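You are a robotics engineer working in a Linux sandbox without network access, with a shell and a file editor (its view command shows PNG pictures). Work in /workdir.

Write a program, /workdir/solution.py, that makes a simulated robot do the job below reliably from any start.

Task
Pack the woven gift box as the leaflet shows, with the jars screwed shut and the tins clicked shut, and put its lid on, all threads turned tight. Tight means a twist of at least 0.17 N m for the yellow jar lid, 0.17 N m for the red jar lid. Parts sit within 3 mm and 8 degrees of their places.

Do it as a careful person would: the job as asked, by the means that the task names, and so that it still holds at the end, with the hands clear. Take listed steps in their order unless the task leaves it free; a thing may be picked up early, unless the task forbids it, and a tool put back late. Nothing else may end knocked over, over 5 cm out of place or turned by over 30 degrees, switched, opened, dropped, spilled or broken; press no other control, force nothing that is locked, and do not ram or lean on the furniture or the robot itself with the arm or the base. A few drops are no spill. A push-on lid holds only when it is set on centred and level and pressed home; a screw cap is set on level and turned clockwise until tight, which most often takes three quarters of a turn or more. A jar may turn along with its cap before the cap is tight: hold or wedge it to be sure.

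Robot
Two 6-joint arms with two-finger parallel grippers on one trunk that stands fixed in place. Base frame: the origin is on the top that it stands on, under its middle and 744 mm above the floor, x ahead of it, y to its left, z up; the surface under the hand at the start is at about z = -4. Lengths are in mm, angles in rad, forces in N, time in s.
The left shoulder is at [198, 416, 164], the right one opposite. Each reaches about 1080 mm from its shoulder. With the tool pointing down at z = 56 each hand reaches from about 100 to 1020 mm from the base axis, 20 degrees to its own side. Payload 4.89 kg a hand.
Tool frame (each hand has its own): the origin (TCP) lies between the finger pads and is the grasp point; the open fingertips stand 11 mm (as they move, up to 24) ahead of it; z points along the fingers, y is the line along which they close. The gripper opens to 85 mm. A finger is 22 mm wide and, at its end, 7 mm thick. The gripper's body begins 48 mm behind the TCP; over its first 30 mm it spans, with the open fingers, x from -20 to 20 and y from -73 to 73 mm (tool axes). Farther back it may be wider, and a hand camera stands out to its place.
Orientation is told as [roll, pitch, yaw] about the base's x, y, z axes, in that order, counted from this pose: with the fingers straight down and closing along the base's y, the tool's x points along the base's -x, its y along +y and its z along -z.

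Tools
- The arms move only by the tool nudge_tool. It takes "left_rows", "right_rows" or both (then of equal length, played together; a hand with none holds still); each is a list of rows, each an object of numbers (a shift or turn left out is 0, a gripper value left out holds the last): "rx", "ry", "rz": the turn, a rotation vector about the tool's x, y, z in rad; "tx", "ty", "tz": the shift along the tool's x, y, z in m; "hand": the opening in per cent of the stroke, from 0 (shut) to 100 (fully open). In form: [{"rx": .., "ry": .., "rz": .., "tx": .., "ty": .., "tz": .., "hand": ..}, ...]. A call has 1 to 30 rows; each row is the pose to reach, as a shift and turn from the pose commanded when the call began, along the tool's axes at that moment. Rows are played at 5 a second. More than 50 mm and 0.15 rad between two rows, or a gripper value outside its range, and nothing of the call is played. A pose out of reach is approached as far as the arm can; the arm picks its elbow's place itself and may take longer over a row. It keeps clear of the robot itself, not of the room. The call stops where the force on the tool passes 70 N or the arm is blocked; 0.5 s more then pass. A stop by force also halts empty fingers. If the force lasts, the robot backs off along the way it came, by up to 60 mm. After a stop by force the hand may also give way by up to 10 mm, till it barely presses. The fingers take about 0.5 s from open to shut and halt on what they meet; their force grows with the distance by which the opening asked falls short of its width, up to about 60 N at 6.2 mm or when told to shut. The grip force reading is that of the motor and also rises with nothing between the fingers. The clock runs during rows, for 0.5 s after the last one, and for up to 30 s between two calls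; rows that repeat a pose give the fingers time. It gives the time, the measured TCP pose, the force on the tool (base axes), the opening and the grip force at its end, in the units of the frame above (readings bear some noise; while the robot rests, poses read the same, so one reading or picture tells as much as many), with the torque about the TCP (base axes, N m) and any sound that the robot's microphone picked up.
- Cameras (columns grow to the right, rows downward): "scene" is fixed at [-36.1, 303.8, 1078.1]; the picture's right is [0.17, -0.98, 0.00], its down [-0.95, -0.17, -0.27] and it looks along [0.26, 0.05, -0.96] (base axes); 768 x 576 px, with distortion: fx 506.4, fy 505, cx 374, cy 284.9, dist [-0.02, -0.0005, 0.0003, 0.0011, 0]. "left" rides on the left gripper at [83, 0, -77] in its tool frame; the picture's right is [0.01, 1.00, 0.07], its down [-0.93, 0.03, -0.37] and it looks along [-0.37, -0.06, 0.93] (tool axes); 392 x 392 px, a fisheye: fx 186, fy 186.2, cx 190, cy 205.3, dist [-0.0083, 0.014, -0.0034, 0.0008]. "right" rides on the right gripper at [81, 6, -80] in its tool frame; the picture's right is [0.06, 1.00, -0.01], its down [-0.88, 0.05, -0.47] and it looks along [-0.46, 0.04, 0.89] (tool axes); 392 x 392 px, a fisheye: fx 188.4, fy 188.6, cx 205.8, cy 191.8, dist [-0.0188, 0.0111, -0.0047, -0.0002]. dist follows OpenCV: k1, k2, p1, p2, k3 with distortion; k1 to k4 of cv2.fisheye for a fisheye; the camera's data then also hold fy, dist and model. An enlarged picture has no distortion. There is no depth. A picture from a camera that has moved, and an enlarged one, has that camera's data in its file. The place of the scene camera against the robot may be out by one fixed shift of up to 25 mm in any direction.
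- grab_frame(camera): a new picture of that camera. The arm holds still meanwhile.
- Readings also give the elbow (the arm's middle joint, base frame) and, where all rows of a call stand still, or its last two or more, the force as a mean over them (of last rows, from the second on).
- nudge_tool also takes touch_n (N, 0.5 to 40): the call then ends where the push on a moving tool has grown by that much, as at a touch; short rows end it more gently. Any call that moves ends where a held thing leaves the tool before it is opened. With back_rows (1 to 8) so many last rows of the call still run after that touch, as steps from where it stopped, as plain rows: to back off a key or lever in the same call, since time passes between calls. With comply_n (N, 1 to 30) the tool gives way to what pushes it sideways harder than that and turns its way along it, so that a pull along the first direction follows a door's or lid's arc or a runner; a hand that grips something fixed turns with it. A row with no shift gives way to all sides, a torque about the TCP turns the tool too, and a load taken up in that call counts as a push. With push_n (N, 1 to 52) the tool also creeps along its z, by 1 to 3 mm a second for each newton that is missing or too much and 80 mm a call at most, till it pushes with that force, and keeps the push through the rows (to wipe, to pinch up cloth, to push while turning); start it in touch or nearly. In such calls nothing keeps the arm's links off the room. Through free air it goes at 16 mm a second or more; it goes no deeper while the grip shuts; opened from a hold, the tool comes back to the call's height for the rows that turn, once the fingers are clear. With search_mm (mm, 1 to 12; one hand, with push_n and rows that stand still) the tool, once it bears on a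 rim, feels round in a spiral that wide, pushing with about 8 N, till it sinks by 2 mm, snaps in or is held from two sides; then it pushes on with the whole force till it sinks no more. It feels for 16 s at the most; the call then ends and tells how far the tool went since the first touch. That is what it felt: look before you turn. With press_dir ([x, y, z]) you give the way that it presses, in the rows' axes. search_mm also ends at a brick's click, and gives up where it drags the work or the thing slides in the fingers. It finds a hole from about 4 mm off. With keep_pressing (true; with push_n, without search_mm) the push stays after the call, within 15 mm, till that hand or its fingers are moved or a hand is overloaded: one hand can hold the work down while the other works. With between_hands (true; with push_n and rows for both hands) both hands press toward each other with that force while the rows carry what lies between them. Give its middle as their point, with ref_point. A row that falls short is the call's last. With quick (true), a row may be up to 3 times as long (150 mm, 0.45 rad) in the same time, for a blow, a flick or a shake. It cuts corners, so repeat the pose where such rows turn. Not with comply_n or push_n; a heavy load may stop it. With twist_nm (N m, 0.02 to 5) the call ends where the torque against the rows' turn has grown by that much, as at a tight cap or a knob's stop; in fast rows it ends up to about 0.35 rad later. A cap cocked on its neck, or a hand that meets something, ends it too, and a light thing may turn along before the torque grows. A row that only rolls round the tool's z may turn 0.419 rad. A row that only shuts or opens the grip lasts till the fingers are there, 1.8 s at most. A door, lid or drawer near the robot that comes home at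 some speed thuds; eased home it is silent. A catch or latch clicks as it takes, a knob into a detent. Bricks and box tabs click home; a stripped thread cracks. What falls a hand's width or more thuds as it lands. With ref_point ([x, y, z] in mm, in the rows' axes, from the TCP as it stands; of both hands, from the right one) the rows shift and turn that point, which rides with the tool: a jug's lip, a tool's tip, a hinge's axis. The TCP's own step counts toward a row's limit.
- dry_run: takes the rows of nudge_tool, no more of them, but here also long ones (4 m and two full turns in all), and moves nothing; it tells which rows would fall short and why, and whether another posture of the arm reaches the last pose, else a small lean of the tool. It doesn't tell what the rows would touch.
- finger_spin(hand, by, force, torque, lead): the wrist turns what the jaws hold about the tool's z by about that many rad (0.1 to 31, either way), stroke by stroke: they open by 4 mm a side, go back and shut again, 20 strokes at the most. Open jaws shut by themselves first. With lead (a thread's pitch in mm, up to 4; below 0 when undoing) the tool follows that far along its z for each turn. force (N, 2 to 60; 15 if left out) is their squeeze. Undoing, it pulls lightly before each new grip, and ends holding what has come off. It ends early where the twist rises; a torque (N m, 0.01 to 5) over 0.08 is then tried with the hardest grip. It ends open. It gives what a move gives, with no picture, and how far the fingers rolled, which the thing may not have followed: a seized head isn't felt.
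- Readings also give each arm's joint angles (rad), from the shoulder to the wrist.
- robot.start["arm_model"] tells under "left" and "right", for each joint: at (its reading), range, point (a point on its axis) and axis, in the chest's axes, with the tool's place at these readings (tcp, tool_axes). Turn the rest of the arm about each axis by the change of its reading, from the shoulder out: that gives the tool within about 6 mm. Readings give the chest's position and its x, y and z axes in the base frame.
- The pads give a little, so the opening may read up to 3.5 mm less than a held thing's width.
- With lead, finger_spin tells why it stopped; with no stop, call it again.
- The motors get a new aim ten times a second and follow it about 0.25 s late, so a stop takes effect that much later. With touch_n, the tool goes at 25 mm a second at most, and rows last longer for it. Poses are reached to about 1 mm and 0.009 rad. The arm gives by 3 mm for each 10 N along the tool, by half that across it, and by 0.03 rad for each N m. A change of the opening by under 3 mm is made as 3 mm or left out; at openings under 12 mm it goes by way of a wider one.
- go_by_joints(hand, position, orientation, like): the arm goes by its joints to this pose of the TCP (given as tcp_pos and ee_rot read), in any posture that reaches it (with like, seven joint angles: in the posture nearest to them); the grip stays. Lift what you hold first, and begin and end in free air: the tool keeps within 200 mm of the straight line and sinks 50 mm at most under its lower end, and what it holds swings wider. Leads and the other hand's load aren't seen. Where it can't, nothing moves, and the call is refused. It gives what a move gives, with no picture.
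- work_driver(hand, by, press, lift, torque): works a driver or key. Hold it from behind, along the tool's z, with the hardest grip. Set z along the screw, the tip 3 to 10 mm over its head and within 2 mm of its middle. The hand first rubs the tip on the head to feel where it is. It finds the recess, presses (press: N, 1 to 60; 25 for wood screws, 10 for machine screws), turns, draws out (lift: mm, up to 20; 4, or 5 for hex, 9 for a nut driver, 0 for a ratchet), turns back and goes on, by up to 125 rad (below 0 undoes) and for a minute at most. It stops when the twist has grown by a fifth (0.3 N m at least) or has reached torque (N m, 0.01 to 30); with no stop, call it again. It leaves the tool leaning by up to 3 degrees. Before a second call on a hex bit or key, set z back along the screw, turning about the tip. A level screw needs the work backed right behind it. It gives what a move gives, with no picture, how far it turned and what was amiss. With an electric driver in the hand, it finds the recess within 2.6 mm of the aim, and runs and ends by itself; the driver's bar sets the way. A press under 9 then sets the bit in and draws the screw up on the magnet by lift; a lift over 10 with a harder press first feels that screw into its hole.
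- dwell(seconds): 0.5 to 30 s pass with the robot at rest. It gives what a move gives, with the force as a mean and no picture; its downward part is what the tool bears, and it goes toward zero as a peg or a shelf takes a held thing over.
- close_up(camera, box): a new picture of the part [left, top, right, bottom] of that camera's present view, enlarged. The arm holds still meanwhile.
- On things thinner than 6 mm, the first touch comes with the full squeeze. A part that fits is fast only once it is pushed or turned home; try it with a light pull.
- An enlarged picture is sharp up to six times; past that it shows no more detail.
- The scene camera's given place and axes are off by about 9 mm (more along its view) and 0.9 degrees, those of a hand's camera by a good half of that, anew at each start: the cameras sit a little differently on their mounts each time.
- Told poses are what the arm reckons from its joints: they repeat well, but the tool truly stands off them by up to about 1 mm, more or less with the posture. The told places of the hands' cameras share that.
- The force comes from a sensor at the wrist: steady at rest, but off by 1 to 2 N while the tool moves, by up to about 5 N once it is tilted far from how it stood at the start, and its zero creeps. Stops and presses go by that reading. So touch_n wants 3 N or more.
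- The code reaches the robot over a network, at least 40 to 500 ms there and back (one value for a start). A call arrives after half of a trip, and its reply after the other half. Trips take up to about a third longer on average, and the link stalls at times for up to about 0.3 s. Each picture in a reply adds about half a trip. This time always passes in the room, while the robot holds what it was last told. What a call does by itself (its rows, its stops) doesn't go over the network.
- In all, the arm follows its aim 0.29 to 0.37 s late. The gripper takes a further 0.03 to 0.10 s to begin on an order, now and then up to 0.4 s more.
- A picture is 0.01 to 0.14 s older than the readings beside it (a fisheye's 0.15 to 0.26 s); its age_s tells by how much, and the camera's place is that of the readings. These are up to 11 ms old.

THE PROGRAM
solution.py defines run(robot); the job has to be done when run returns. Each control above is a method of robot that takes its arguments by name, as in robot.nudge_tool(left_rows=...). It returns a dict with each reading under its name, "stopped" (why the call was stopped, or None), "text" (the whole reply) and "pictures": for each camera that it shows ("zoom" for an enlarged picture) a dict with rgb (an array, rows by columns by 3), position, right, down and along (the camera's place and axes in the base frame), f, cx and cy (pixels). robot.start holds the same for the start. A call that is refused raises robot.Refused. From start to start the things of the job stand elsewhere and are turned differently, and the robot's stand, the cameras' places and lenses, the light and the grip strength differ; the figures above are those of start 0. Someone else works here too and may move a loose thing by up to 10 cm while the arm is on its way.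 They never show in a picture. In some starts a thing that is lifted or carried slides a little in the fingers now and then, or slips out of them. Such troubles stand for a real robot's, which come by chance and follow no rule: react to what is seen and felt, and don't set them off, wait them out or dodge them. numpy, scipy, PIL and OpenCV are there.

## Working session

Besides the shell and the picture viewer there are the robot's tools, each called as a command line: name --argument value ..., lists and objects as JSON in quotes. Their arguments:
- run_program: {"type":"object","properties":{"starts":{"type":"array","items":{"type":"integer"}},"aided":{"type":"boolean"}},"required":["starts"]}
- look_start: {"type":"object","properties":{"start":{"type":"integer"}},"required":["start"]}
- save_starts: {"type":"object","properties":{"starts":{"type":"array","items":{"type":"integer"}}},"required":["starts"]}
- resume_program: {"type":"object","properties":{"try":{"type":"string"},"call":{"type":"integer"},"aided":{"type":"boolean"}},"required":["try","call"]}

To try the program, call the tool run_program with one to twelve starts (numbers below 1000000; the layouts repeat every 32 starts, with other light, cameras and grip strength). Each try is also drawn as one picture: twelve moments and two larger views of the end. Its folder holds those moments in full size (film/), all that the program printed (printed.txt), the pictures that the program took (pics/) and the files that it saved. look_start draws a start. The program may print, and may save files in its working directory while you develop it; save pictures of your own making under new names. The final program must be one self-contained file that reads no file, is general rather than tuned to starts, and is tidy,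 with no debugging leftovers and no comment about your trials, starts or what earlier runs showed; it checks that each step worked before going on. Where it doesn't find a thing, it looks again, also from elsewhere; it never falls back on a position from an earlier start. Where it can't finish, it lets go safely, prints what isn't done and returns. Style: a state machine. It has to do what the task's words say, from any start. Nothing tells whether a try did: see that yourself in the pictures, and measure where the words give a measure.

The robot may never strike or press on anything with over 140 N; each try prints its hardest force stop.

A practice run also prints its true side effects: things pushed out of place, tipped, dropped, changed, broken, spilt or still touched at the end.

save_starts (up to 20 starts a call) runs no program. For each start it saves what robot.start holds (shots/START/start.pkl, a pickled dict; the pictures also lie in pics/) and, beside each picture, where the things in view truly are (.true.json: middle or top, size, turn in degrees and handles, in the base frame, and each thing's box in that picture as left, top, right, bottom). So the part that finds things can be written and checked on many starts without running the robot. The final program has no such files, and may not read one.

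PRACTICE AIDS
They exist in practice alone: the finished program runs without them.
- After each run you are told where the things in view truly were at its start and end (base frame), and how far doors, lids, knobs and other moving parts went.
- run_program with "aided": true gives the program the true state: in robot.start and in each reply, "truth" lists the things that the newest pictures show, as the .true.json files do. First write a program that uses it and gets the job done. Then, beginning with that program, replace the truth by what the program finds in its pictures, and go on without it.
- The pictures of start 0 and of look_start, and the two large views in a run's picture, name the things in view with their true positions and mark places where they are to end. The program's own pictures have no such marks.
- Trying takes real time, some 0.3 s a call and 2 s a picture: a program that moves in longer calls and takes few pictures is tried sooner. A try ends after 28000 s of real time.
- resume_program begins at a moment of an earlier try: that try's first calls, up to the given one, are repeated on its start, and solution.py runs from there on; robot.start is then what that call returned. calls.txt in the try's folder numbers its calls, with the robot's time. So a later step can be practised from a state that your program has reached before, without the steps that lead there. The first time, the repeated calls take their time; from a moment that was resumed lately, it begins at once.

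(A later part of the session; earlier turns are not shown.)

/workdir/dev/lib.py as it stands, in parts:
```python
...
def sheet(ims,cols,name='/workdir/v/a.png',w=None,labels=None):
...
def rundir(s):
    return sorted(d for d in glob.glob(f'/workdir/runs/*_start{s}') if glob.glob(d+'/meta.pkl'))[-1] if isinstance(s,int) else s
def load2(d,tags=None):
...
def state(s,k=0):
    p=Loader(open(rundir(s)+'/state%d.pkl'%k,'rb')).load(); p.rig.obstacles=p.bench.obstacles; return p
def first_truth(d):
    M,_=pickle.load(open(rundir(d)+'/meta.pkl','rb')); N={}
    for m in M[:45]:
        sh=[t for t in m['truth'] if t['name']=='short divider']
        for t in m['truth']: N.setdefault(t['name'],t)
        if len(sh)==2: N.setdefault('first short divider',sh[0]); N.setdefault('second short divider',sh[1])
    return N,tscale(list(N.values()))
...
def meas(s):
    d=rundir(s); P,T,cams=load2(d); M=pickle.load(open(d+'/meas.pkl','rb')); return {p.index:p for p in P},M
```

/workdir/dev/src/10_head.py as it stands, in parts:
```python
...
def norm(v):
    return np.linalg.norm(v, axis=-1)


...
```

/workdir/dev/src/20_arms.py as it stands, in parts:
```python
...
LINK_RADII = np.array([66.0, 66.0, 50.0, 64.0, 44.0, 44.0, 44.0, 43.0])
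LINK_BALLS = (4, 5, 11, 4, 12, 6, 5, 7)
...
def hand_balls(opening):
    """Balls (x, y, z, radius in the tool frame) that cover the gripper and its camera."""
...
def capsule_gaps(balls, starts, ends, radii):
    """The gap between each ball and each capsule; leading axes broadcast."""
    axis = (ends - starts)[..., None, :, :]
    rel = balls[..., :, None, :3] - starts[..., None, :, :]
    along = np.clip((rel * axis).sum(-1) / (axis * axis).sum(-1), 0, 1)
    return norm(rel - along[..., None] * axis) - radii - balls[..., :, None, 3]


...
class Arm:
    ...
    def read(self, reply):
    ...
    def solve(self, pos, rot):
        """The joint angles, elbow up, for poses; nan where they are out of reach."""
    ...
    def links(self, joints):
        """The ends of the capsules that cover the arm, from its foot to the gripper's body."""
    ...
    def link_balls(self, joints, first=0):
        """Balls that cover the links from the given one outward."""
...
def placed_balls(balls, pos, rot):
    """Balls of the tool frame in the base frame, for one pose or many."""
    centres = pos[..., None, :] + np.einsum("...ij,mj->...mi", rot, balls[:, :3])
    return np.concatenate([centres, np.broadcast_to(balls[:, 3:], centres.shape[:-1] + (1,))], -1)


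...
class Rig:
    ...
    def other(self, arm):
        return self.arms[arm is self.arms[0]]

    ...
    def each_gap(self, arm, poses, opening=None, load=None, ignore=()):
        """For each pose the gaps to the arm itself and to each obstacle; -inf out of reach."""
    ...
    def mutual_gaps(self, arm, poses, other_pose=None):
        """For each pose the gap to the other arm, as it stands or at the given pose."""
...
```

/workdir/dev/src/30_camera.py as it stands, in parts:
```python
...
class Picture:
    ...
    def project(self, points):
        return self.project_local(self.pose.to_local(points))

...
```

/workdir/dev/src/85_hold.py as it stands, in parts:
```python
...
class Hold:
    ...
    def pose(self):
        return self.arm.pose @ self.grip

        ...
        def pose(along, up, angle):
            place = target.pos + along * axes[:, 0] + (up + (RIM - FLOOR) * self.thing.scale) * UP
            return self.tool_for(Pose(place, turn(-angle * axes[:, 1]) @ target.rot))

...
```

```bash
cd /workdir && cat dev/exp/h.py dev/lib.py dev/sum.sh dev/lg.sh dev/ed.py dev/build.sh
```

```text
import sys,pickle,time,os,traceback
np.set_printoptions(linewidth=200,suppress=True,precision=1,floatmode='fixed')
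META=[]; MEAS=[]; LAST={'tag':'','clock':0,'truth':[]}; TRUTH={}; NC=[0]
TN={'box':'woven gift box','yellow jar':'yellow turmeric jar','red jar':'red ginger jar','green tin':'green fingerroot tin','blue tin':'blue galangal tin','yellow lid':'yellow jar lid','red lid':'red jar lid','green lid':'green tin lid','blue lid':'blue tin lid','purple carton':'purple tea carton','white carton':'white tea carton','first short divider':'short divider','second short divider':'short divider'}
def note_truth(T):
    LAST['truth']=T; shorts=[t for t in T if t['name']=='short divider']
    for t in T:
        if t['name']!='short divider':
            o=TRUTH.get(t['name']); h=LAST.get('packer') and LAST['packer'].thing
            if o and 'centre' in t and t['name']!='leaflet' and t['name']!='rhizome' and norm(np.subtract(o['centre'],t['centre']))>6 and t['name'] not in LAST.get('touched',()): print('  MOVED',t['name'],o['centre'],t['centre'],t.get('tilt'))
            TRUTH[t['name']]=t
    if len(shorts)==2: TRUTH['short divider 1'],TRUTH['short divider 2']=shorts
def true_of(thing):
    L=[t for t in LAST['truth'] if t['name']==TN.get(thing.name,thing.name) and 'centre' in t]
    return min(L,key=lambda t:norm(t['centre']-thing.pose.pos)) if L else None
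_call=Rig.call
def call(self,control,**a):
    r=_call(self,control,**a); NC[0]+=1
    if 'truth' in r and r.get('pictures'): note_truth(r['truth'])
    LAST['r']=r; LAST['clock']=r.get('clock') or LAST.get('clock')
    if r.get('stopped') or a.get('push_n',0)>=12 or 'heard' in r:
        arm=self.arms['right_rows' in a]
        print('    #',NC[0],' '.join('%s=%s'%(k,v) for k,v in a.items() if 'rows' not in k),(r.get('stopped') or '').split(';')[0].replace('the force on the tool changed by as much as was asked','touch').replace('stopped in ',''),r.get('heard',''),arm.pose.pos,'yaw %.2f'%arm.pose.yaw,'lean',(arm.pose.rot[:2,2]*1000).astype(int),'F',arm.force.round().astype(int),'T',arm.torque[2],'w',arm.opening)
    return r
Rig.call=call
_picture=Camera.picture
def picture(self,data,of_load=False):
    p=_picture(self,data,of_load); arm=self.arm; p.index=len(META)
    META.append(dict({k:v for k,v in data.items() if k!='rgb'},balls=p.robot_balls.astype('f4'),tag=LAST['tag'],hand=arm.side,tcp=tuple(arm.pose),opening=arm.opening,truth=LAST.get('truth'),fix=tuple(self.correction),call=NC[0])); return p
Camera.picture=picture
SHAPES={v:k for k,v in list(globals().items()) if isinstance(v,Shape)}
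_fit=fit_edges
def fit_edges(*a,**k):
    LAST['fit']=f=_fit(*a,**k); return f
def record(kind,pictures,thing,**k):
    MEAS.append(dict(kind=kind,pics=[p.index for p in pictures],name=thing.name,shape=SHAPES[thing.shape],prior=tuple(thing.pose),scale=thing.scale,truth=true_of(thing),tag=LAST['tag'],**k))
def err(thing,pose):
    t=true_of(thing)
    if not t: return ''
    return 'err %s %s'%(pose.to_base(UP*thing.shape.height*thing.scale/2*(72/75 if thing.shape in(SHUT_JAR,SHUT_TIN) else 1))-t['centre'],'TILT %d'%t['tilt'] if t['tilt']>1 else '')
_measure=Bench.measure
def measure(self,pictures,thing,*a,**k):
    record('measure',pictures,thing,screens=[(tuple(b.pose),b.half,b.round) for b in self.screens(thing)]); old=thing.pose
    try: return _measure(self,pictures,thing,*a,**k)
    finally: f=LAST['fit']; print('   m%d'%(len(MEAS)-1),thing.name,f.pose.pos,'d',f.pose.pos-old.pos,'sup %.2f %.2f'%(f.support,f.weakest),err(thing,f.pose))
Bench.measure=measure
_photo=Bench.photo
def photo(self,arm,thing,*a):
    p=_photo(self,arm,thing,*a)
    if thing is self.held:
        record('held',[p],thing); t=true_of(thing)
        if t: print('   h%d'%(len(MEAS)-1),'in hand true-assumed',(t['centre']-thing.points(UP*thing.shape.height/2))@arm.pose.rot,'tilt',t['tilt'],'w %.1f/%.1f'%(arm.opening,thing.width),arm.squeeze)
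    return p
Bench.photo=photo
_cg=Hold.check_grip
def check_grip(self):
    try: _cg(self)
    finally:
        self.thing.pose=self.pose; t=true_of(self.thing); d=self.grip.pos-self.first_grip.pos
        if self.shifts: print('   seen',self.shifts[-1],'sup %.2f'%LAST['fit'].support,'SLID %s'%d if d.any() else '')
Hold.check_grip=check_grip
_si=Hold.slot_in
def slot_in(self,t):
    try: r=_si(self,t); print('   height %.1f'%r); return r
    finally: d=(self.grip.pos-self.first_grip.pos)[2]; print('   felt dz %.1f'%d,'SLID' if abs(d)>3 else '')
Hold.slot_in=slot_in
_find=Bench.candidates
def candidates(self,pictures,thing,*a):
    r=_find(self,pictures,thing,*a); print('   find',thing.name,[round(float(c[0]),2) for c in r[:3]],*((r[0][1].pose.pos,err(r[0][1],r[0][1].pose)) if r else ())); return r
Bench.candidates=candidates
class Dumper(pickle.Pickler):
    def persistent_id(self,o):
        if isinstance(o,Shape): return ('g',SHAPES[o])
        if isinstance(o,type) and globals().get(o.__name__) is o and o.__module__==__name__: return ('g',o.__name__)
        if o is LAST['packer'].rig.robot or o is LAST['packer'].bench.overview or isinstance(o,Setback) or type(o).__name__=='method': return ('n',)
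DUMPED=[]
def dump(packer):
    m=str(packer.setback)
    if m not in DUMPED and len(DUMPED)<8:
        try: Dumper(open('state%d.pkl'%len(DUMPED),'wb')).dump(packer)
        except Exception as e: print('dump failed',e)
        DUMPED.append(m)
def wrap_state(name):
    f=getattr(Packer,name)
    def g(self):
        LAST['packer']=self; LAST['tag']=name; things=list(self.unchecked)
        if self.hold: LAST['touched']=[TN.get(self.thing.name,self.thing.name)]
        if name not in('choose','recover'): print(name.upper(),self.thing and self.thing.name,self.arm.side,'#',NC[0],'t',LAST['clock'],*(tuple(np.round(self.grasp_plan[1:],1).tolist()),self.aside) if name=='grasp' else ())
        if name=='recover': dump(self)
        r=f(self)
        if name=='check': print('   =>',[(t.name,np.round(t.misplacement(),2).tolist(),bool(t.packed)) for t in things])
        if name=='read_leaflet': print('   =>',[(t.name,np.sign(t.seat.pos[:2]).astype(int).tolist()) for t in self.steps if t.shape in(JAR,TIN,CARTON)])
        if name=='calibrate': b=self.bench; t=TRUTH.get('woven gift box'); print('   => scale %.3f table %.1f sup %.2f %.2f'%(b.box.scale,b.table,LAST['fit'].support,LAST['fit'].weakest),t and (round(t['size'][0]/188.2,3),t['foot_top_z']),err(b.box,b.box.pose))
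        return r
    setattr(Packer,name,g)
for _s in State:
    if _s is not State.END: wrap_state(_s.name.lower())
_run=globals().get('run')
def run(robot):
    sys.stdout=open('log.txt','w',buffering=1); t0=time.time(); note_truth(robot.start.get('truth',[]))
    try: globals().get('main',_run)(robot)
    except Exception: traceback.print_exc(file=sys.stdout)
    finally: pickle.dump((META,TRUTH),open('meta.pkl','wb')); pickle.dump(MEAS,open('meas.pkl','wb')); print('real',round(time.time()-t0),'cpu',round(time.process_time()),'clock',LAST['clock'])
import glob,pickle,sys,json,time
sys.path.insert(0,'/workdir/dev')
for _f in sorted(glob.glob('/workdir/dev/src/*.py')): exec(compile(open(_f).read(),_f,'exec'))
np.set_printoptions(linewidth=200,suppress=True,precision=2)
class NS:
    def __init__(s,**k): s.__dict__.update(k)
def load(d):
    P,T=pickle.load(open(d+'/pics.pkl','rb'))
    cams={h:NS(correction=Pose(np.zeros(3),np.eye(3)),arm=NS(side=h)) for h in('left','right')}
    out=[]
    for p in P:
        q=Picture(p,cams[p['hand']],p['balls']); q.d=p; q.tag=p['tag']; q.hand=p['hand']; out.append(q)
    return out,T,cams
def sheet(ims,cols,name='/workdir/v/a.png',w=None,labels=None):
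    o=[]
    for i,im in enumerate(ims):
        im=np.clip(im,0,255).astype('uint8')
        if im.ndim==2: im=np.dstack([im]*3)
        if w: im=cv2.resize(im,(w,int(w*im.shape[0]/im.shape[1])),interpolation=cv2.INTER_AREA if w<im.shape[1] else cv2.INTER_CUBIC)
        im=np.ascontiguousarray(im[:,:,::-1])
        if labels: cv2.putText(im,str(labels[i]),(3,12),0,.42,(0,255,255),1)
        o.append(im)
    H=max(i.shape[0] for i in o);W=max(i.shape[1] for i in o)
    o=[np.pad(i,((0,H-i.shape[0]),(0,W-i.shape[1]),(0,0))) for i in o]
    while len(o)%cols: o.append(o[0]*0)
    cv2.imwrite(name,np.vstack([np.hstack(o[i:i+cols]) for i in range(0,len(o),cols)]))
def corr(c): return np.r_[c.correction.pos,turn_vector(c.correction.rot)*1000]
def draw(p,placed,im=None,k=1,col=(0,255,0)):
    im=cv2.resize(p.rgb,None,fx=k,fy=k,interpolation=cv2.INTER_CUBIC) if im is None else im
    for uv in (p.project(placed.points)+.5)*k-.5: cv2.circle(im,tuple(np.round(np.clip(uv,-99,9999)*16).astype(int).tolist()),12,col,-1,cv2.LINE_AA,4)
    return im
def tpose(t): return Pose(at_height(t['centre'],t['foot_top_z'][0]),turn(UP*np.radians(t['yaw'])))
def tscale(T):
    d={t['name']:t for t in T}; return (d['woven gift box']['size'][0]+d['woven lid']['size'][0]+d['long divider']['size'][0])/(188.2+189.2+166)
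def rundir(s):
    return sorted(d for d in glob.glob(f'/workdir/runs/*_start{s}') if glob.glob(d+'/meta.pkl'))[-1] if isinstance(s,int) else s
def load2(d,tags=None):
    d=rundir(d); M,T=pickle.load(open(d+'/meta.pkl','rb'))
    F=sorted((f for f in glob.glob(d+'/pics/*.png') if not f.split('/')[-1].startswith('000_')),key=lambda f:int(f.split('/')[-1].split('_')[0]))
    assert len(F)==len(M),(len(F),len(M))
    cams={h:NS(correction=Pose(np.zeros(3),np.eye(3)),arm=NS(side=h)) for h in('left','right')}
    out=[]
    for i,(f,p) in enumerate(zip(F,M)):
        cams[p['hand']].correction=Pose(*p['fix'])
        if tags and not p['tag'].startswith(tags): continue
        q=Picture(dict(p,rgb=cv2.imread(f)[:,:,::-1].copy()),cams[p['hand']],p['balls']); q.d=p; q.tag=p['tag']; q.hand=p['hand']; q.index=i; out.append(q)
    return out,T,cams
TN={'box':'woven gift box','yellow jar':'yellow turmeric jar','red jar':'red ginger jar','green tin':'green fingerroot tin','blue tin':'blue galangal tin','yellow lid':'yellow jar lid','red lid':'red jar lid','green lid':'green tin lid','blue lid':'blue tin lid','purple carton':'purple tea carton','white carton':'white tea carton','divider holder':'short divider 1'}

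class Loader(pickle.Unpickler):
    def persistent_load(self,p): return globals()[p[1]] if p[0]=='g' else None
def state(s,k=0):
    p=Loader(open(rundir(s)+'/state%d.pkl'%k,'rb')).load(); p.rig.obstacles=p.bench.obstacles; return p
def first_truth(d):
    M,_=pickle.load(open(rundir(d)+'/meta.pkl','rb')); N={}
    for m in M[:45]:
        sh=[t for t in m['truth'] if t['name']=='short divider']
        for t in m['truth']: N.setdefault(t['name'],t)
        if len(sh)==2: N.setdefault('first short divider',sh[0]); N.setdefault('second short divider',sh[1])
    return N,tscale(list(N.values()))
def hsl(c):
    c=np.median(c,0) if c.ndim>1 else c; return '%4.0f %.2f %5.2f'%(np.degrees(np.arctan2(c[2],c[1])),norm(c[1:]),c[0])
def meas(s):
    d=rundir(s); P,T,cams=load2(d); M=pickle.load(open(d+'/meas.pkl','rb')); return {p.index:p for p in P},M
#!/bin/bash
# sum.sh RUN [starts] : setbacks and notable lines
r=$1; shift
for d in /workdir/runs/${r}_start*; do s=${d##*start}; [ $# -gt 0 ] && [[ ! " $* " =~ " $s " ]] && continue
echo "== $s"; awk '/^[A-Z_]+ /{st=$0; sub(/ t [0-9.]+.*/,"",st)} /^[A-Z_]+:|MOVED|SLID|TILT|False\)|Traceback|Error|Not done|packed and|^real/{print (($0~/^[A-Z_]+:|SLID/)? "[" st "] ":"") $0}' $d/log.txt | sed -E 's/\] [A-Z_]+: /] /' | cut -c1-${W:-200} | awk '{k=$0; gsub(/[-0-9. ]+/,"",k); if(k==p){n++}else{if(n)print "   ...x" n; n=0; print}; p=k}END{if(n)print "   ...x" n}'; done
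#!/bin/bash
# lg.sh START FROM_REGEX NLINES  (latest run of the start)
d=$(ls -d /workdir/runs/*_start$1 | tail -1); grep -m1 -A$3 -E "$2" $d/log.txt | sed -E 's/ \((right|left) hand\)//; s/the torque grew by the amount asked/TQ/; s/in hand true-assumed//; s/ +/ /g' | cut -c1-${W:-140}
import re,sys
def sub(f,a,b):
    p='/workdir/dev/src/'+f if '/' not in f else f; s=open(p).read(); assert s.count(a)==1,(f,s.count(a),a[:60]); open(p,'w').write(s.replace(a,b))
def fn(f,name,new,n=None):
    "replace a whole def (with decorators kept)"
    p='/workdir/dev/src/'+f if '/' not in f else f; L=open(p).read().split('\n'); I=[i for i,l in enumerate(L) if re.match(r'\s*def %s\('%name,l)]; assert len(I)==1 or n is not None,(name,I); i=I[n or 0]
    ind=len(L[i])-len(L[i].lstrip()); j=i+1
    while j<len(L) and (not L[j].strip() or len(L[j])-len(L[j].lstrip())>ind): j+=1
    k=j
    while not L[j-1].strip(): j-=1
    if new.strip(): L[i:j]=new.strip('\n').split('\n')
    else: L[i:k]=[]
    open(p,'w').write('\n'.join(L))
#!/bin/bash
# build.sh [extra files...] -> solution.py
cd /workdir; cat dev/src/*.py "$@" > solution.py; python3 -m py_compile solution.py && wc -l solution.py
```

```bash
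cd /workdir && W=170 dev/sum.sh 020 5 6 7 8 9 12 13 15 | head -120; ls runs/020_start9; head -c 1500 runs/020_start9/calls.txt
```

```text
== 12
[CARRY first short divider right # 123] it slipped out of the fingers
   => [('yellow jar', [2.02, 0.94, 0.0], False)]
   ...x1
[GRASP red jar left # 266] the fingers have closed to 39.6 mm
   ...x2
[GRASP red jar left # 295] the fingers met something at the red jar
[GRASP red jar left # 303] the fingers have closed to 39.6 mm
   ...x2
[PUT_ASIDE red jar right # 342] the right arm has no free way to [447.0  93.0 106.0]
   ...x8
Not done: red jar, green tin, blue tin, yellow lid, red lid, green lid, blue lid, purple carton, white carton, woven lid.
real 1048 cpu 145 clock 788.9
== 13
[CHECK long divider right # 108] neither hand can take the first short divider where it stands
   ...x14
Not done: first short divider, second short divider, yellow jar, red jar, green tin, blue tin, yellow lid, red lid, green lid, blue lid, purple carton, white carton, wove
real 351 cpu 33 clock 262.8
== 15
[CARRY red jar right # 217]    seen [-0.0 -0.0  7.3] sup 0.60 SLID [0.0 0.0 5.4]
[CARRY blue tin right # 271]    seen [ 0.8  0.0 -0.8] sup 0.57 SLID [ 1.4  0.0 -2.0]
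   => [('red jar', [2.02, 1.16, 0.0], False)]
   => [('green tin', [1.84, 0.59, 0.0], False)]
[CARRY purple carton right # 525]    seen [-4.8  0.0  6.4] sup 0.61 SLID [-3.9  0.0  4.9]
[SET_DOWN purple carton right # 532] there is nothing under the purple carton
[CARRY purple carton right # 536]    seen [-7.4  0.0  9.4] sup 0.46 SLID [-6.6  0.0  7.9]
[SET_DOWN purple carton right # 542] there is nothing under the purple carton
[CARRY purple carton right # 546]    seen [ 6.2  0.0 -2.3] sup 0.57 SLID [ 7.1  0.0 -3.7]
[SET_DOWN purple carton right # 552] there is nothing under the purple carton
[PUT_ASIDE purple carton right # 556]    seen [-5.9 -0.0  4.7] sup 0.60 SLID [-5.0  0.0  3.2]
[PUT_ASIDE purple carton right # 556] there is nothing under the purple carton
[PUT_ASIDE purple carton right # 561]    seen [-5.9 -0.0  4.7] sup 0.41 SLID [-5.0  0.0  3.2]
[PUT_ASIDE purple carton right # 561] the purple carton does not sit right in the fingers
[PUT_ASIDE purple carton right # 565]    seen [-5.9 -0.0  4.7] sup 0.39 SLID [-5.0  0.0  3.2]
[PUT_ASIDE purple carton right # 565] the purple carton does not sit right in the fingers
[PUT_ASIDE purple carton right # 569]    seen [-5.9 -0.0  4.7] sup 0.34 SLID [-5.0  0.0  3.2]
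[PUT_ASIDE purple carton right # 569] the purple carton does not sit right in the fingers
[PUT_ASIDE purple carton right # 573]    seen [-5.9 -0.0  4.7] sup 0.40 SLID [-5.0  0.0  3.2]
[PUT_ASIDE purple carton right # 573] the purple carton does not sit right in the fingers
[PUT_ASIDE purple carton right # 576]    seen [-5.9 -0.0  4.7] sup 0.37 SLID [-5.0  0.0  3.2]
[PUT_ASIDE purple carton right # 576] the purple carton does not sit right in the fingers
[PUT_ASIDE purple carton right # 579]    seen [-5.9 -0.0  4.7] sup 0.34 SLID [-5.0  0.0  3.2]
[PUT_ASIDE purple carton right # 579] the purple carton does not sit right in the fingers
[PUT_ASIDE purple carton right # 582]    seen [-5.9 -0.0  4.7] sup 0.39 SLID [-5.0  0.0  3.2]
[PUT_ASIDE purple carton right # 582] the purple carton does not sit right in the fingers
[PUT_ASIDE purple carton right # 586]    seen [-5.9 -0.0  4.7] sup 0.42 SLID [-5.0  0.0  3.2]
[PUT_ASIDE purple carton right # 586] the purple carton does not sit right in the fingers
[PUT_ASIDE purple carton right # 589]    seen [-3.2  0.0  5.3] sup 0.43 SLID [-2.3  0.0  3.8]
[PUT_ASIDE purple carton right # 589] there is nothing under the purple carton
[PUT_ASIDE purple carton right # 594]    seen [-4.1  0.0  8.1] sup 0.44 SLID [-3.3  0.0  6.7]
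[PUT_ASIDE purple carton right # 594] there is nothing under the purple carton
[PUT_ASIDE purple carton right # 599]    seen [-1.7 -0.0  7.5] sup 0.51 SLID [0.0 0.0 6.1]
[PUT_ASIDE purple carton right # 599] there is nothing under the purple carton
[PUT_ASIDE purple carton right # 603]    seen [-3.8  0.0 10.4] sup 0.44 SLID [-2.9  0.0  8.9]
[PUT_ASIDE purple carton right # 603] there is nothing under the purple carton
Not done: purple carton, white carton, woven lid.
real 1538 cpu 43 clock 1122.0
== 5
[SLOT_IN long divider right # 93]    felt dz -3.7 SLID
[CARRY yellow jar left # 218]    seen [-0.0  0.0  6.0] sup 0.68 SLID [0.0 0.0 5.0]
   => [('yellow jar', [3.12, 1.03, 0.0], False)]
[CARRY red lid left # 392]    seen [ 0.2  0.0 -1.2] sup 0.98 SLID [ 0.0  0.0 -1.0]
[CLICK green lid left # 447] the green lid did not click
[CARRY green lid left # 459]    seen [ 0.6  0.0 -9.2] sup 0.95 SLID [ 0.0  0.0 -8.4]
[CLICK green lid left # 465] the green lid did not click
[CARRY green lid left # 477]    seen [ 0.3  0.0 -8.7] sup 0.86 SLID [ 0.0  0.0 -7.9]
[CLICK green lid left # 483] the green lid did not click
[PUT_ASIDE green lid left # 495]    seen [ 0.4 -0.0 -9.3] sup 0.95 SLID [ 0.0  0.0 -8.5]
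[CLICK green lid right # 520] the green lid did not click
[CARRY green lid right # 532]    seen [ 0.0  0.0 -8.2] sup 0.95 SLID [ 0.0  0.0 -8.8]
[CLICK green lid right # 539] the green lid did not click
  MOVED green fingerroot tin [351.0, 263.0, 39.0] [357.0, 264.0, 39.0] 0
[CARRY green lid right # 551]    seen [-0.0  0.0 -8.4] sup 0.91 SLID [ 0.0  0.0 -9.0]
[CLICK green lid right # 558] the green lid did not click
[PUT_ASIDE green lid right # 570] the right arm fell short of [322.0 367.0  46.0] (the rows fell short)
   ...x9
Not done: green lid, blue lid, purple carton, white carton, woven lid.
real 1943 cpu 43 clock 1245.3
== 6
[SEARCH long divider right # 72] the long divider is not where it was last seen
[SLOT_IN long divider right # 98] the divider's end met the box
   ...x5
[SLOT_IN long divider right # 196]    felt dz 6.4 SLID
[SLOT_IN long divider right # 196] the divider's end met the box
[SLOT_IN long divider right # 208]    felt dz 6.4 SLID
[SLOT_IN long divider right # 208] the divider's end met the box
[SLOT_IN long divider right # 220]    felt dz 5.9 SLID
[SLOT_IN long divider right # 220] the divider's end met the box
[GRASP long divider right # 232] the fingers have closed to 0.0 mm
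[SLOT_IN long divider right # 254] the divider did not touch the box's rim
   ...x2
[GRASP long divider right # 279] the fingers have closed to 0.0 mm
[PUT_ASIDE long divider right # 286] the fingers have closed to 0.0 mm
Not done: long divider, first short divider, second short divider, yellow jar, red jar, green tin, blue tin, yellow lid, red lid, green lid, blue lid, purple carton, whit
real 822 cpu 34 clock 600.6
== 7
[CARRY yellow jar right # 184] it slipped out of the fingers
   m18 yellow jar [167.4 -37.9  -7.0] d [-7.5 10.1  0.0] sup 0.20 0.24 err [ -4.6 -21.9  14.9] TILT 91
[GRASP yellow jar right # 187] the yellow jar is not where it was last seen
[SEARCH yellow jar right # 189] the yellow jar is not where it was last seen
   ...x12
Not done: yellow jar, red jar, green tin, blue tin, yellow lid, red lid, green lid, blue lid, purple carton, white carton, woven lid.
real 1664 cpu 46 clock 1489.8
== 8
[CARRY red jar right # 222]    seen [0.0 0.0 6.8] sup 0.70 SLID [0.0 0.0 4.4]
[GRASP green tin right # 239] the right arm fell short of [242.0 439.0  90.0] (the rows fell short)
[CARRY blue tin left # 312]    seen [0.3 0.0 0.7] sup 0.58 SLID [1.1 0.0 0.0]
[GRASP yellow lid left # 329] the yellow lid does not sit right in the fingers
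   => [('red jar', [2.02, 0.67, 0.0], False)]
[CARRY green lid right # 468]    seen [0.1 0.0 4.4] sup 0.98 SLID [0.0 0.0 4.0]
  MOVED blue tin lid [266.0, 359.0, 1.0] [212.0, 412.0, 1.0] 0
[GRASP blue lid right # 490] the blue lid is not where it was last seen
[CARRY woven lid right # 614] it slipped out of the fingers
[CARRY woven lid right # 625]    seen [ 0.4  0.0 11.0] sup 0.96 SLID [ 0.0  0.0 10.3]
The box is packed and its lid is on.
real 1707 cpu 53 clock 1252.6
== 9
[SLOT_IN long divider right # 93]    felt dz -3.3 SLID
[GRASP first short divider right # 117] the first short divider is not where it was last seen
[GRASP blue tin right # 298] the right arm fell short of [214.0 438.0  97.0] (the rows fell short)
calls.txt
film
film.png
log.txt
meas.pkl
meta.pkl
pics
printed.txt
solution.py
state0.pkl
state1.pkl
state2.pkl
state3.pkl
1 0.1 s grab_frame
2 0.2 s grab_frame
3 3.5 s nudge_tool
4 3.6 s grab_frame
5 7.9 s nudge_tool
6 8.0 s grab_frame
7 14.8 s nudge_tool
8 17.9 s nudge_tool
9 17.9 s grab_frame
10 22.1 s nudge_tool
11 22.1 s grab_frame
12 25.5 s nudge_tool
13 25.6 s grab_frame
14 29.7 s nudge_tool
15 33.0 s nudge_tool
16 33.1 s grab_frame
17 36.0 s nudge_tool
18 36.1 s grab_frame
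19 40.2 s nudge_tool
20 40.3 s grab_frame
21 45.6 s nudge_tool
22 45.7 s grab_frame
23 48.9 s nudge_tool
24 48.9 s grab_frame
25 53.1 s nudge_tool
26 53.1 s grab_frame
27 56.9 s nudge_tool
28 57.0 s grab_frame
29 63.0 s nudge_tool
30 63.0 s grab_frame
31 66.4 s nudge_tool
32 66.5 s grab_frame
33 71.0 s nudge_tool
34 71.1 s grab_frame
35 77.0 s nudge_tool
36 81.2 s nudge_tool
37 81.2 s grab_frame
38 85.6 s nudge_tool
39 85.7 s grab_frame
40 92.0 s nudge_tool
41 92.1 s grab_frame
42 105.7 s nudge_tool
43 110.2 s nudge_tool
44 110.3 s grab_frame
45 110.4 s close_up
46 113.3 s nudge_tool
47 113.4 s grab_frame
48 113.5 s close_up
49 116.5 s nudge_tool
50 116.5 s grab_frame
51 116.6 s close_up
52 119.6 s nudge_tool
53 119.7 s grab_frame
54 119.8 s close_up
55 122.7 s nudge_tool
56 122.8 s grab_frame
57 122.9 s close_up
58 125.8 s nudge_tool
59 125.9 s grab_frame
60 126.0 s close_up
61 129.2 s nudge_tool
62 129.2 s grab_frame
63 129.3 s close_up
64 132.3 s nudge_tool
65 132.3 s grab_frame
66 132.4 s close_up
67 135.4 s nudge_tool
68 135.5 s grab_frame
69 135.6 s close_up
70 144.6 s nudge_tool
71 147.7 s nudge_tool
72 147.8 s g
```

```bash
cd /workdir && W=220 dev/lg.sh 9 "GRASP blue tin" 14; echo; W=220 dev/lg.sh 8 "GRASP green tin" 10; echo; W=220 dev/lg.sh 5 "PUT_ASIDE green lid right" 8; grep -h "fell short" -B2 runs/019_start3/log.txt | head -12 | cut -c1-200
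```

```text
GRASP blue tin right # 298 t 530.1 (5.8, 0.0, 0.0, 10.5, 18.0) False
 m37 blue tin [214.2 437.7 -0.2] d [ 1.0 -0.2 0.0] sup 0.64 0.65 err [0.2 0.7 0.2] 
 m38 blue tin [213.5 437.8 -0.8] d [-0.6 0.1 -0.6] sup 0.68 0.59 err [-0.5 0.8 -0.4] 
GRASP: the right arm fell short of [214.0 438.0 97.0] (the rows fell short)
GRASP blue tin right # 308 t 565.6 (0.8, 0.0, 0.0, 10.5, 18.0) False
GRASP: the right arm fell short of [282.0 368.0 144.0] (the rows fell short)
GRASP blue tin right # 309 t 567.4 (5.8, 0.0, 0.0, 10.5, 18.0) False
 m39 blue tin [214.5 437.6 -0.2] d [ 0.9 -0.1 0.0] sup 0.69 0.69 err [0.5 0.6 0.2] 
GRASP: the right arm fell short of [214.0 438.0 116.0] (the rows fell short)
GRASP blue tin right # 314 t 586.7 (0.8, 0.0, 0.0, 10.5, 18.0) False
 m40 blue tin [214.1 437.7 -0.2] d [-0.3 0.1 0.0] sup 0.74 0.75 err [0.1 0.7 0.2] 
GRASP: the right arm fell short of [214.0 438.0 116.0] (the rows fell short)
GRASP blue tin right # 319 t 605.9 (5.8, 0.0, 0.0, 10.5, 18.0) False
 m41 blue tin [214.2 437.8 -0.2] d [0.1 0.1 0.0] sup 0.83 0.84 err [0.2 0.8 0.2] 
GRASP: the right arm fell short of [214.0 438.0 116.0] (the rows fell short)

GRASP green tin right # 239 t 472.8 (2.1, 0.0, 0.0, 10.5, 18.0) False
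 m29 green tin [242.4 439.0 -5.7] d [0.7 0.2 0.0] sup 0.70 0.71 err [ 0.4 -0.0 0.8] 
 m30 green tin [242.4 438.9 -6.2] d [-0.1 -0.1 -0.5] sup 0.77 0.74 err [ 0.4 -0.1 0.3] 
GRASP: the right arm fell short of [242.0 439.0 90.0] (the rows fell short)
GRASP green tin right # 247 t 493.6 (0.5, 0.0, 0.0, 10.5, 18.0) False
 m31 green tin [242.6 438.8 -5.7] d [ 0.2 -0.1 0.0] sup 0.64 0.65 err [ 0.6 -0.2 0.8] 
 m32 green tin [242.1 438.7 -5.8] d [-0.5 -0.1 -0.1] sup 0.48 0.47 err [ 0.1 -0.3 0.8] 
 h33 [-0.4 0.3 0.8] tilt 0 w 34.3/34.5 31.0
 seen [-0.8 0.0 1.0] sup 0.61 
CARRY green tin right # 257 t 513.7
 m34 box [252.9 81.3 -5.5] d [-0.3 0.1 -0.3] sup 0.99 0.98 err [-1.1 0.3 0.8] 

PUT_ASIDE green lid right # 570 t 1173.0
PUT_ASIDE: the right arm fell short of [322.0 367.0 46.0] (the rows fell short)
PUT_ASIDE green lid right # 574 t 1184.3
PUT_ASIDE: the right arm fell short of [322.0 367.0 46.0] (the rows fell short)
PUT_ASIDE green lid right # 577 t 1190.3
PUT_ASIDE: the right arm fell short of [322.0 367.0 46.0] (the rows fell short)
PUT_ASIDE green lid right # 580 t 1196.2
PUT_ASIDE: the right arm fell short of [322.0 367.0 46.0] (the rows fell short)
PUT_ASIDE green lid right # 582 t 1200.8
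   => [('red jar', [0.9, 0.51, 0.0], True)]
GRASP green lid right # 395 t 801.9 (0.3, 0.0, 0.0, 10.0, 18.0) False
GRASP: the right arm fell short of [206.0 348.0 138.0] (the rows fell short)
```

```bash
cd /workdir && cat > dev/k1.py <<'E'
exec(open('/workdir/dev/lib.py').read())
import os
for s in (9,8,5):
    d=rundir(s)
    for k in range(8):
        if not os.path.exists(d+'/state%d.pkl'%k): break
        p=state(s,k); a=p.arm; rig=p.rig
        if norm(a.pose.pos-a.aim.pos)<4: continue
        o=rig.other(a)
        print(s,k,a.side,'pose',a.pose.pos,'aim',a.aim.pos,'yaw %.2f %.2f'%(a.pose.yaw,a.aim.yaw),'joints',a.joints,'solve aim',a.solve(*a.aim))
        print('   other',o.pose.pos,o.joints,'mutual',rig.mutual_gaps(a,[a.pose,a.aim])+8,'own',rig.each_gap(a,[a.pose,a.aim])[:,:3])
E
python3 dev/k1.py
```

```text
5 1 right pose [322.7 368.3  58.3] aim [321.7  366.61  45.74] yaw 2.03 2.03 joints [ 1.09  0.94  0.93  1.87  1.57 -0.94] solve aim [ 1.09  0.95  0.94  1.89  1.57 -0.94]
   other [-144.   788.7  330.3] [-2.4  -0.22  1.8   1.58  1.57  0.  ] mutual [ 97.74 100.34] own [[ 78.55 272.88  86.63]
 [ 78.18 272.98  86.58]]
```

```bash
cd /workdir && cat > dev/k1.py <<'E'
exec(open('/workdir/dev/lib.py').read())
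import os
for s in (9,8,'/workdir/runs/019_start3'):
    d=rundir(s)
    for k in range(8):
        if not os.path.exists(d+'/state%d.pkl'%k): break
        try: p=state(s,k)
        except Exception as e: print(e); continue
        a=p.arm; rig=p.rig
        if a.pose.pos[1]<300 or a.side!='right': continue
        o=rig.other(a)
        print(s,k,a.side,'pose',a.pose.pos,'aim',a.aim.pos,'yaw %.2f %.2f'%(a.pose.yaw,a.aim.yaw),'joints',a.joints,'F',a.force,'open',a.opening)
        print('   other',o.pose.pos,o.joints,'mutual raw',rig.mutual_gaps(a,[a.pose])+8,'own',rig.each_gap(a,[a.pose])[:,:3])
        balls=np.concatenate([placed_balls(hand_balls(a.opening),*a.pose),a.link_balls(a.joints,1)])
        g=capsule_gaps(balls,*o.links(o.joints),LINK_RADII); nh=len(hand_balls(1))
        link=np.r_[np.full(nh,-1),np.repeat(np.arange(8),LINK_BALLS)[LINK_BALLS[0]:]]
        for l in (-1,4,5,6,7): print('     link',l,g[link==l].min(0).round())
E
python3 dev/k1.py; W=200 dev/sum.sh 020 9 | tail -8
```

```text
9 1 right pose [214.4 437.3 106. ] aim [214.4 437.3 106. ] yaw 2.61 2.62 joints [ 1.24  1.05  0.59  1.64  1.57 -1.37] F [0.  0.2 0.8] open 53.6
   other [415.3 424.2 430.9] [-0.4  -0.35  1.64  1.28  1.57  0.  ] mutual raw [24.34] own [[ 18.26 272.07  95.08]]
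     link -1 [ 37.  24.  57. 352. 342. 394. 395. 299.]
     link 4 [212. 142. 126. 234. 268. 248. 246. 174.]
     link 5 [117.  92.  48. 206. 205. 248. 245. 169.]
     link 6 [115.  87.  36. 197. 202. 246. 253. 196.]
     link 7 [ 54.  52.  93. 248. 187. 229. 238. 184.]
9 2 right pose [214.2 437.3 168.7] aim [214.2 437.3 168.7] yaw 2.61 2.61 joints [ 1.24  1.06  0.42  1.48  1.57 -1.37] F [0.3 0.1 0.3] open 53.6
   other [415.3 424.1 430.9] [-0.4  -0.35  1.64  1.28  1.57  0.  ] mutual raw [36.39] own [[ 17.93 272.1   95.07]]
     link -1 [ 55.  36.  69. 304. 282. 332. 333. 242.]
     link 4 [249. 181. 138. 216. 220. 188. 186. 129.]
     link 5 [168. 150.  70. 167. 151. 188. 185. 124.]
     link 6 [166. 147.  58. 157. 143. 186. 195. 156.]
     link 7 [ 83.  84. 112. 218. 128. 170. 180. 147.]
9 3 right pose [217.  435.2 176.6] aim [217.  435.2 176.6] yaw 2.49 2.49 joints [ 1.24  1.06  0.4   1.45  1.57 -1.25] F [ 0.3 -0.1  0.3] open 53.6
   other [415.2 424.1 430.9] [-0.4  -0.35  1.64  1.28  1.57  0.  ] mutual raw [37.84] own [[ 18.9  272.15  91.03]]
     link -1 [ 55.  38.  71. 302. 276. 324. 324. 237.]
     link 4 [255. 186. 141. 214. 215. 181. 178. 125.]
     link 5 [175. 158.  73. 163. 144. 181. 177. 120.]
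     link 6 [173. 155.  61. 153. 136. 178. 187. 151.]
     link 7 [ 88.  89. 114. 215. 121. 162. 172. 143.]
8 0 right pose [245.8 436.2 109.3] aim [245.8 436.2 109.3] yaw -1.04 -1.05 joints [1.2  1.08 0.53 1.61 1.57 2.25] F [0.  0.  0.3] open 52.8
   other [-283.4  658.5  331.7] [-2.86 -0.23  1.81  1.58  1.57  0.  ] mutual raw [27.31] own [[ 29.61 272.03 105.19]]
     link -1 [ 57.  31.  27. 275. 308. 480. 467. 496.]
     link 4 [234. 239. 208. 196. 216. 541. 549. 630.]
     link 5 [135. 142. 113. 132. 152. 424. 435. 506.]
     link 6 [134. 141.  51. 130. 150. 424. 420. 495.]
     link 7 [ 85.  76.  49. 116. 144. 425. 413. 493.]
8 2 right pose [266.3 359.6  56.1] aim [266.19 359.47  55.74] yaw -2.62 -2.62 joints [ 1.15  0.88  1.04  1.92  1.57 -2.52] F [-0.06  0.    0.29] open 57.2
   other [-144.4  789.2  330.5] [-2.4  -0.21  1.8   1.58  1.57  0.  ] mutual raw [60.92] own [[ 61.79 273.18 128.14]]
     link -1 [ 97.  61.  79. 336. 359. 561. 550. 566.]
     link 4 [258. 259. 229. 269. 289. 614. 603. 679.]
     link 5 [146. 151. 140. 203. 223. 505. 504. 569.]
     link 6 [136. 124.  71. 191. 220. 477. 463. 526.]
     link 7 [106.  83.  68. 176. 209. 470. 455. 523.]
/workdir/runs/019_start3 0 right pose [206.8 348.9 173.9] aim [206.8 348.9 173.9] yaw -2.88 -2.88 joints [ 1.21  0.73  1.    1.74  1.57 -2.19] F [0.8 0.2 0. ] open 58.5
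   other [479.1 450.6 330.2] [-0.4  -0.22  1.81  1.58  1.57  0.01] mutual raw [13.77] own [[ 61.47 272.27 129.64]]
     link -1 [ 60.  26.  19. 250. 245. 250. 244. 205.]
     link 4 [284. 203. 139. 187. 230. 185. 175. 221.]
     link 5 [203. 148.  15. 106. 160. 185. 175. 215.]
     link 6 [182. 149.  13. 102. 109. 159. 146. 206.]
     link 7 [ 91.  57.  41. 141.  96. 149. 135. 206.]
/workdir/runs/019_start3 1 right pose [206.8 348.9 173.9] aim [206.8 348.9 173.9] yaw -2.88 -2.88 joints [ 1.21  0.73  1.    1.74  1.57 -2.19] F [0.8 0.2 0. ] open 58.5
   other [479.1 450.6 330.2] [-0.4  -0.22  1.81  1.58  1.57  0.01] mutual raw [13.77] own [[ 61.47 272.27 129.64]]
     link -1 [ 60.  26.  19. 250. 245. 250. 244. 205.]
     link 4 [284. 203. 139. 187. 230. 185. 175. 221.]
     link 5 [203. 148.  15. 106. 160. 185. 175. 215.]
     link 6 [182. 149.  13. 102. 109. 159. 146. 206.]
     link 7 [ 91.  57.  41. 141.  96. 149. 135. 206.]
== 9
[SLOT_IN long divider right # 93]    felt dz -3.3 SLID
[GRASP first short divider right # 117] the first short divider is not where it was last seen
[GRASP blue tin right # 298] the right arm fell short of [214.0 438.0  97.0] (the rows fell short)
   ...x14
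Not done: blue tin, yellow lid, red lid, green lid, blue lid, purple carton, white carton, woven lid.
real 1000 cpu 57 clock 846.3
```

```bash
cd /workdir && cat > dev/k2.py <<'E'
exec(open('/workdir/dev/lib.py').read())
ims=[];lab=[]
for s,name in ((7,'yellow turmeric jar'),('/workdir/runs/019_start28','tin')):
    P,T,c=load2(s)
    n=0
    for p in P:
        t=[t for t in p.d['truth'] if name in t['name'] and t.get('tilt',0)>60]
        if not t: continue
        t=t[0]; uv=p.project(np.array([t['centre']]))[0]
        dens=norm(p.project(np.array([t['centre']])+p.pose.rot[:,0])[0]-uv)
        if n==0: print(t)
        if n>=4: break
        r=int(60*dens); im=cv2.getRectSubPix(p.rgb,(2*r,2*r),tuple(uv.tolist())); ims.append(im); lab.append('%d %s %.1f'%(p.index,p.tag,dens)); n+=1
P,M=meas(14)
for m in M:
    if 'carton' in m['name'] and m['tag']=='grasp' or m['name'] in('red jar','blue tin') and m['kind']=='held' and m['tag']=='grasp':
        if m['kind']=='held': ims.append(P[m['pics'][-1]].rgb); lab.append(m['name'])
sheet(ims,4,w=280,labels=lab)
E
python3 dev/k2.py
```

```text
{'name': 'yellow turmeric jar', 'centre': [172.0, -16.0, 12.0], 'size': [41.0, 41.0, 68.0], 'yaw': -21.0, 'tilt': 91, 'foot_top_z': [-15.0, 39.0]}
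{'name': 'blue galangal tin', 'centre': [159.0, 47.0, 19.0], 'size': [39.0, 39.0, 67.0], 'yaw': 161.0, 'tilt': 90, 'foot_top_z': [-8.0, 47.0]}
```

View /workdir/v/a.png

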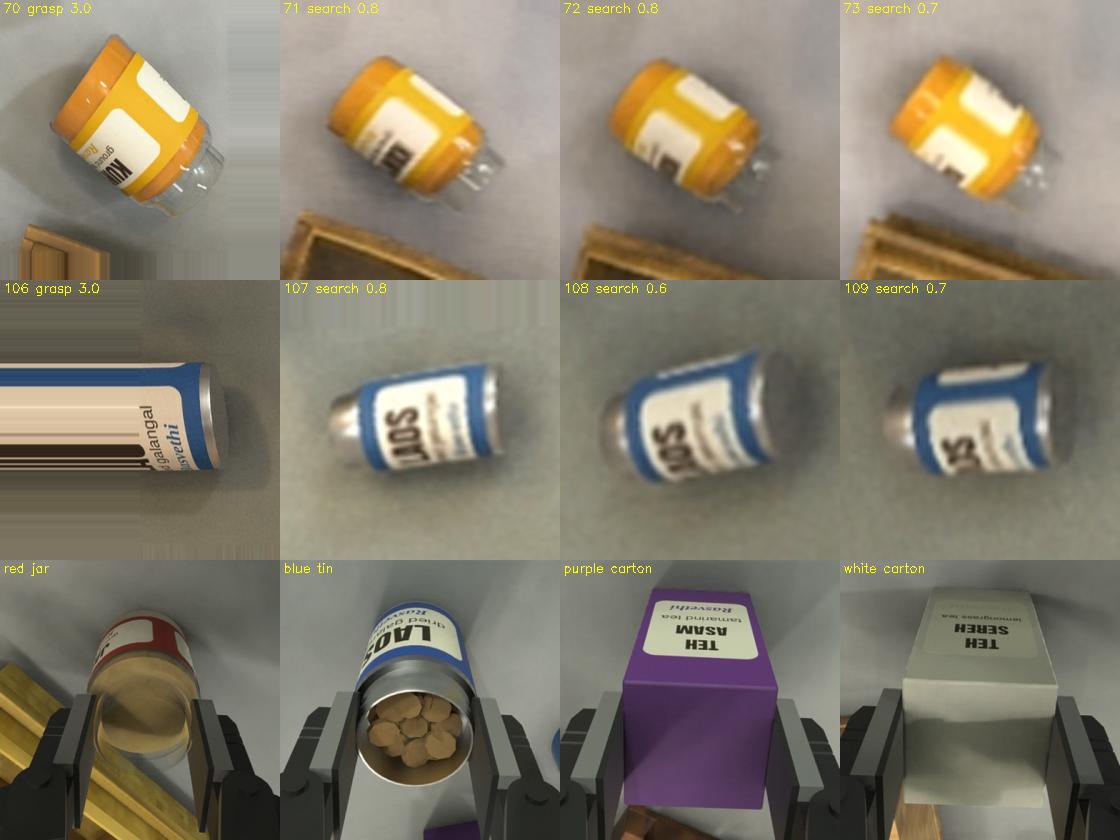

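```bash
cd /workdir && for d in runs/019_start1 runs/020_start*; do awk -v d=${d##*start} '/^[A-Z_]+ /{st=$1" "$2" "$3} st~/GRASP.*carton/ && /in hand/{print d, st, $0}' $d/log.txt | sed -E 's/in hand true-assumed//; s/ +/ /g'; done; echo; for d in runs/020_start{4,5,8,10,11,14,15}; do awk -v d=${d##*start} '/^[A-Z_]+ /{st=$1" "$2" "$3} st~/GRASP/ && st!~/carton/ && /in hand/{printf "%s %s %s | ", substr(st,7), $(NF-1), $NF} END{print d}' $d/log.txt | cut -c1-330; done; python3 - <<'E'
exec(open('/workdir/dev/lib.py').read())
for s in (4,8,10,11,14,15):
    N,sc=first_truth(s); print(s,round(sc,3),[(N[n]['size']) for n in ('purple tea carton','white tea carton','green tin lid','yellow jar lid')])
E
```

```text
1 GRASP purple carton h96 [ 0.0 -0.9 0.2] tilt 0 w 37.4/37.8 2.9
1 GRASP white carton h103 [ 0.3 0.0 -0.0] tilt 0 w 37.1/37.8 4.3
10 GRASP purple carton h94 [0.7 0.2 1.4] tilt 0 w 39.9/40.3 2.0
10 GRASP white carton h101 [ 0.5 -0.8 0.4] tilt 1 w 39.9/40.3 2.6
11 GRASP purple carton h90 [0.6 0.1 0.4] tilt 0 w 39.1/39.4 6.0
11 GRASP white carton h97 [-0.3 -0.7 0.4] tilt 1 w 39.1/39.4 2.7
14 GRASP purple carton h86 [ 0.2 -0.0 -0.7] tilt 0 w 38.5/39.5 3.5
14 GRASP white carton h93 [ 0.6 0.1 -0.7] tilt 0 w 38.9/39.5 2.0
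15 GRASP purple carton h83 [0.2 0.4 0.4] tilt 0 w 39.1/39.3 0.1
4 GRASP purple carton h79 [-0.4 -0.2 -0.0] tilt 0 w 40.8/41.1 3.0
4 GRASP white carton h86 [-0.4 -0.3 -0.1] tilt 0 w 40.8/41.1 3.0
8 GRASP purple carton h86 [0.9 0.0 0.2] tilt 0 w 36.7/37.3 3.5
8 GRASP white carton h93 [ 0.8 -0.1 0.2] tilt 0 w 36.7/37.3 6.1

yellow jar 35.2/35.5 20.7 | red jar 35.2/35.5 20.0 | green tin 37.6/38.0 20.0 | blue tin 38.1/38.0 21.1 | yellow lid 41.7/42.1 54.4 | yellow jar 42.0/42.1 67.8 | red lid 41.7/42.1 55.0 | green lid 42.3/43.2 54.2 | blue lid 42.8/43.2 54.7 | woven lid 25.2/25.7 70.0 | 4
yellow jar 34.1/34.5 16.9 | red jar 34.3/34.5 16.8 | green tin 37.2/36.9 17.1 | blue tin 36.7/36.9 16.5 | yellow lid 40.8/40.9 39.1 | yellow jar 40.8/40.9 38.8 | red lid 40.8/40.9 43.0 | green lid 42.0/41.9 43.3 | green lid 42.0/41.9 38.4 | 5
yellow jar 31.9/32.2 25.9 | red jar 31.9/32.2 26.4 | green tin 34.3/34.5 31.0 | blue tin 34.3/34.5 26.3 | yellow lid 38.1/38.2 66.1 | yellow lid 37.6/38.2 66.4 | red lid 37.6/38.2 66.1 | red jar 38.1/38.2 66.8 | green lid 38.7/39.1 67.2 | blue lid 38.5/39.1 66.4 | woven lid 23.1/23.3 67.4 | woven lid 23.1/23.3 67.8 | 8
yellow jar 34.6/34.8 18.3 | yellow jar 34.3/34.8 17.7 | red jar 34.3/34.8 17.9 | green tin 37.3/37.3 17.8 | blue tin 37.3/37.3 18.5 | yellow lid 40.9/41.3 25.7 | yellow jar 40.9/41.3 24.6 | red lid 41.2/41.3 31.0 | red jar 41.2/41.3 31.8 | green lid 41.9/42.3 24.8 | blue lid 42.2/42.3 31.1 | woven lid 24.8/25.2 31.8 | 10
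yellow jar 33.7/34.0 25.8 | red jar 33.7/34.0 27.9 | green tin 36.4/36.4 30.9 | blue tin 36.4/36.4 32.6 | yellow lid 40.1/40.3 65.6 | yellow jar 40.1/40.3 65.2 | red lid 39.4/40.3 65.3 | red jar 40.1/40.3 65.3 | green lid 40.8/41.3 65.3 | blue lid 41.1/41.3 65.3 | blue lid 41.1/41.3 65.7 | woven lid 24.5/24.6 66.9 | 11
yellow jar 34.0/34.2 32.1 | yellow jar 33.7/34.2 32.4 | red jar 34.0/34.2 31.6 | green tin 36.3/36.6 33.1 | green tin 36.3/36.6 33.6 | blue tin 36.3/36.6 33.6 | yellow lid 40.0/40.5 84.6 | yellow jar 40.0/40.5 85.0 | red lid 40.0/40.5 84.8 | green lid 41.1/41.5 85.6 | blue lid 41.1/41.5 85.0 | woven lid 24.4/24.7 85.6 | 14
yellow jar 33.6/34.0 21.5 | red jar 33.6/34.0 22.8 | green tin 36.0/36.4 23.1 | blue tin 36.5/36.4 24.0 | yellow lid 40.1/40.3 47.3 | red lid 40.1/40.3 62.4 | red jar 39.6/40.3 61.5 | green lid 40.8/41.3 62.0 | green tin 40.8/41.3 62.7 | blue lid 40.8/41.3 62.5 | 15
4 1.025 [[41.0, 41.0, 77.0], [41.0, 41.0, 77.0], [43.0, 43.0, 15.0], [42.0, 42.0, 15.0]]
8 0.931 [[37.0, 37.0, 70.0], [37.0, 37.0, 70.0], [39.0, 39.0, 14.0], [38.0, 38.0, 14.0]]
10 1.008 [[40.0, 40.0, 76.0], [40.0, 40.0, 76.0], [42.0, 42.0, 15.0], [41.0, 41.0, 15.0]]
11 0.983 [[39.0, 39.0, 74.0], [39.0, 39.0, 74.0], [41.0, 41.0, 15.0], [40.0, 40.0, 15.0]]
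14 0.988 [[39.0, 39.0, 74.0], [39.0, 39.0, 74.0], [41.0, 41.0, 15.0], [40.0, 40.0, 15.0]]
15 0.981 [[39.0, 39.0, 74.0], [39.0, 39.0, 74.0], [41.0, 41.0, 15.0], [40.0, 40.0, 15.0]]
```

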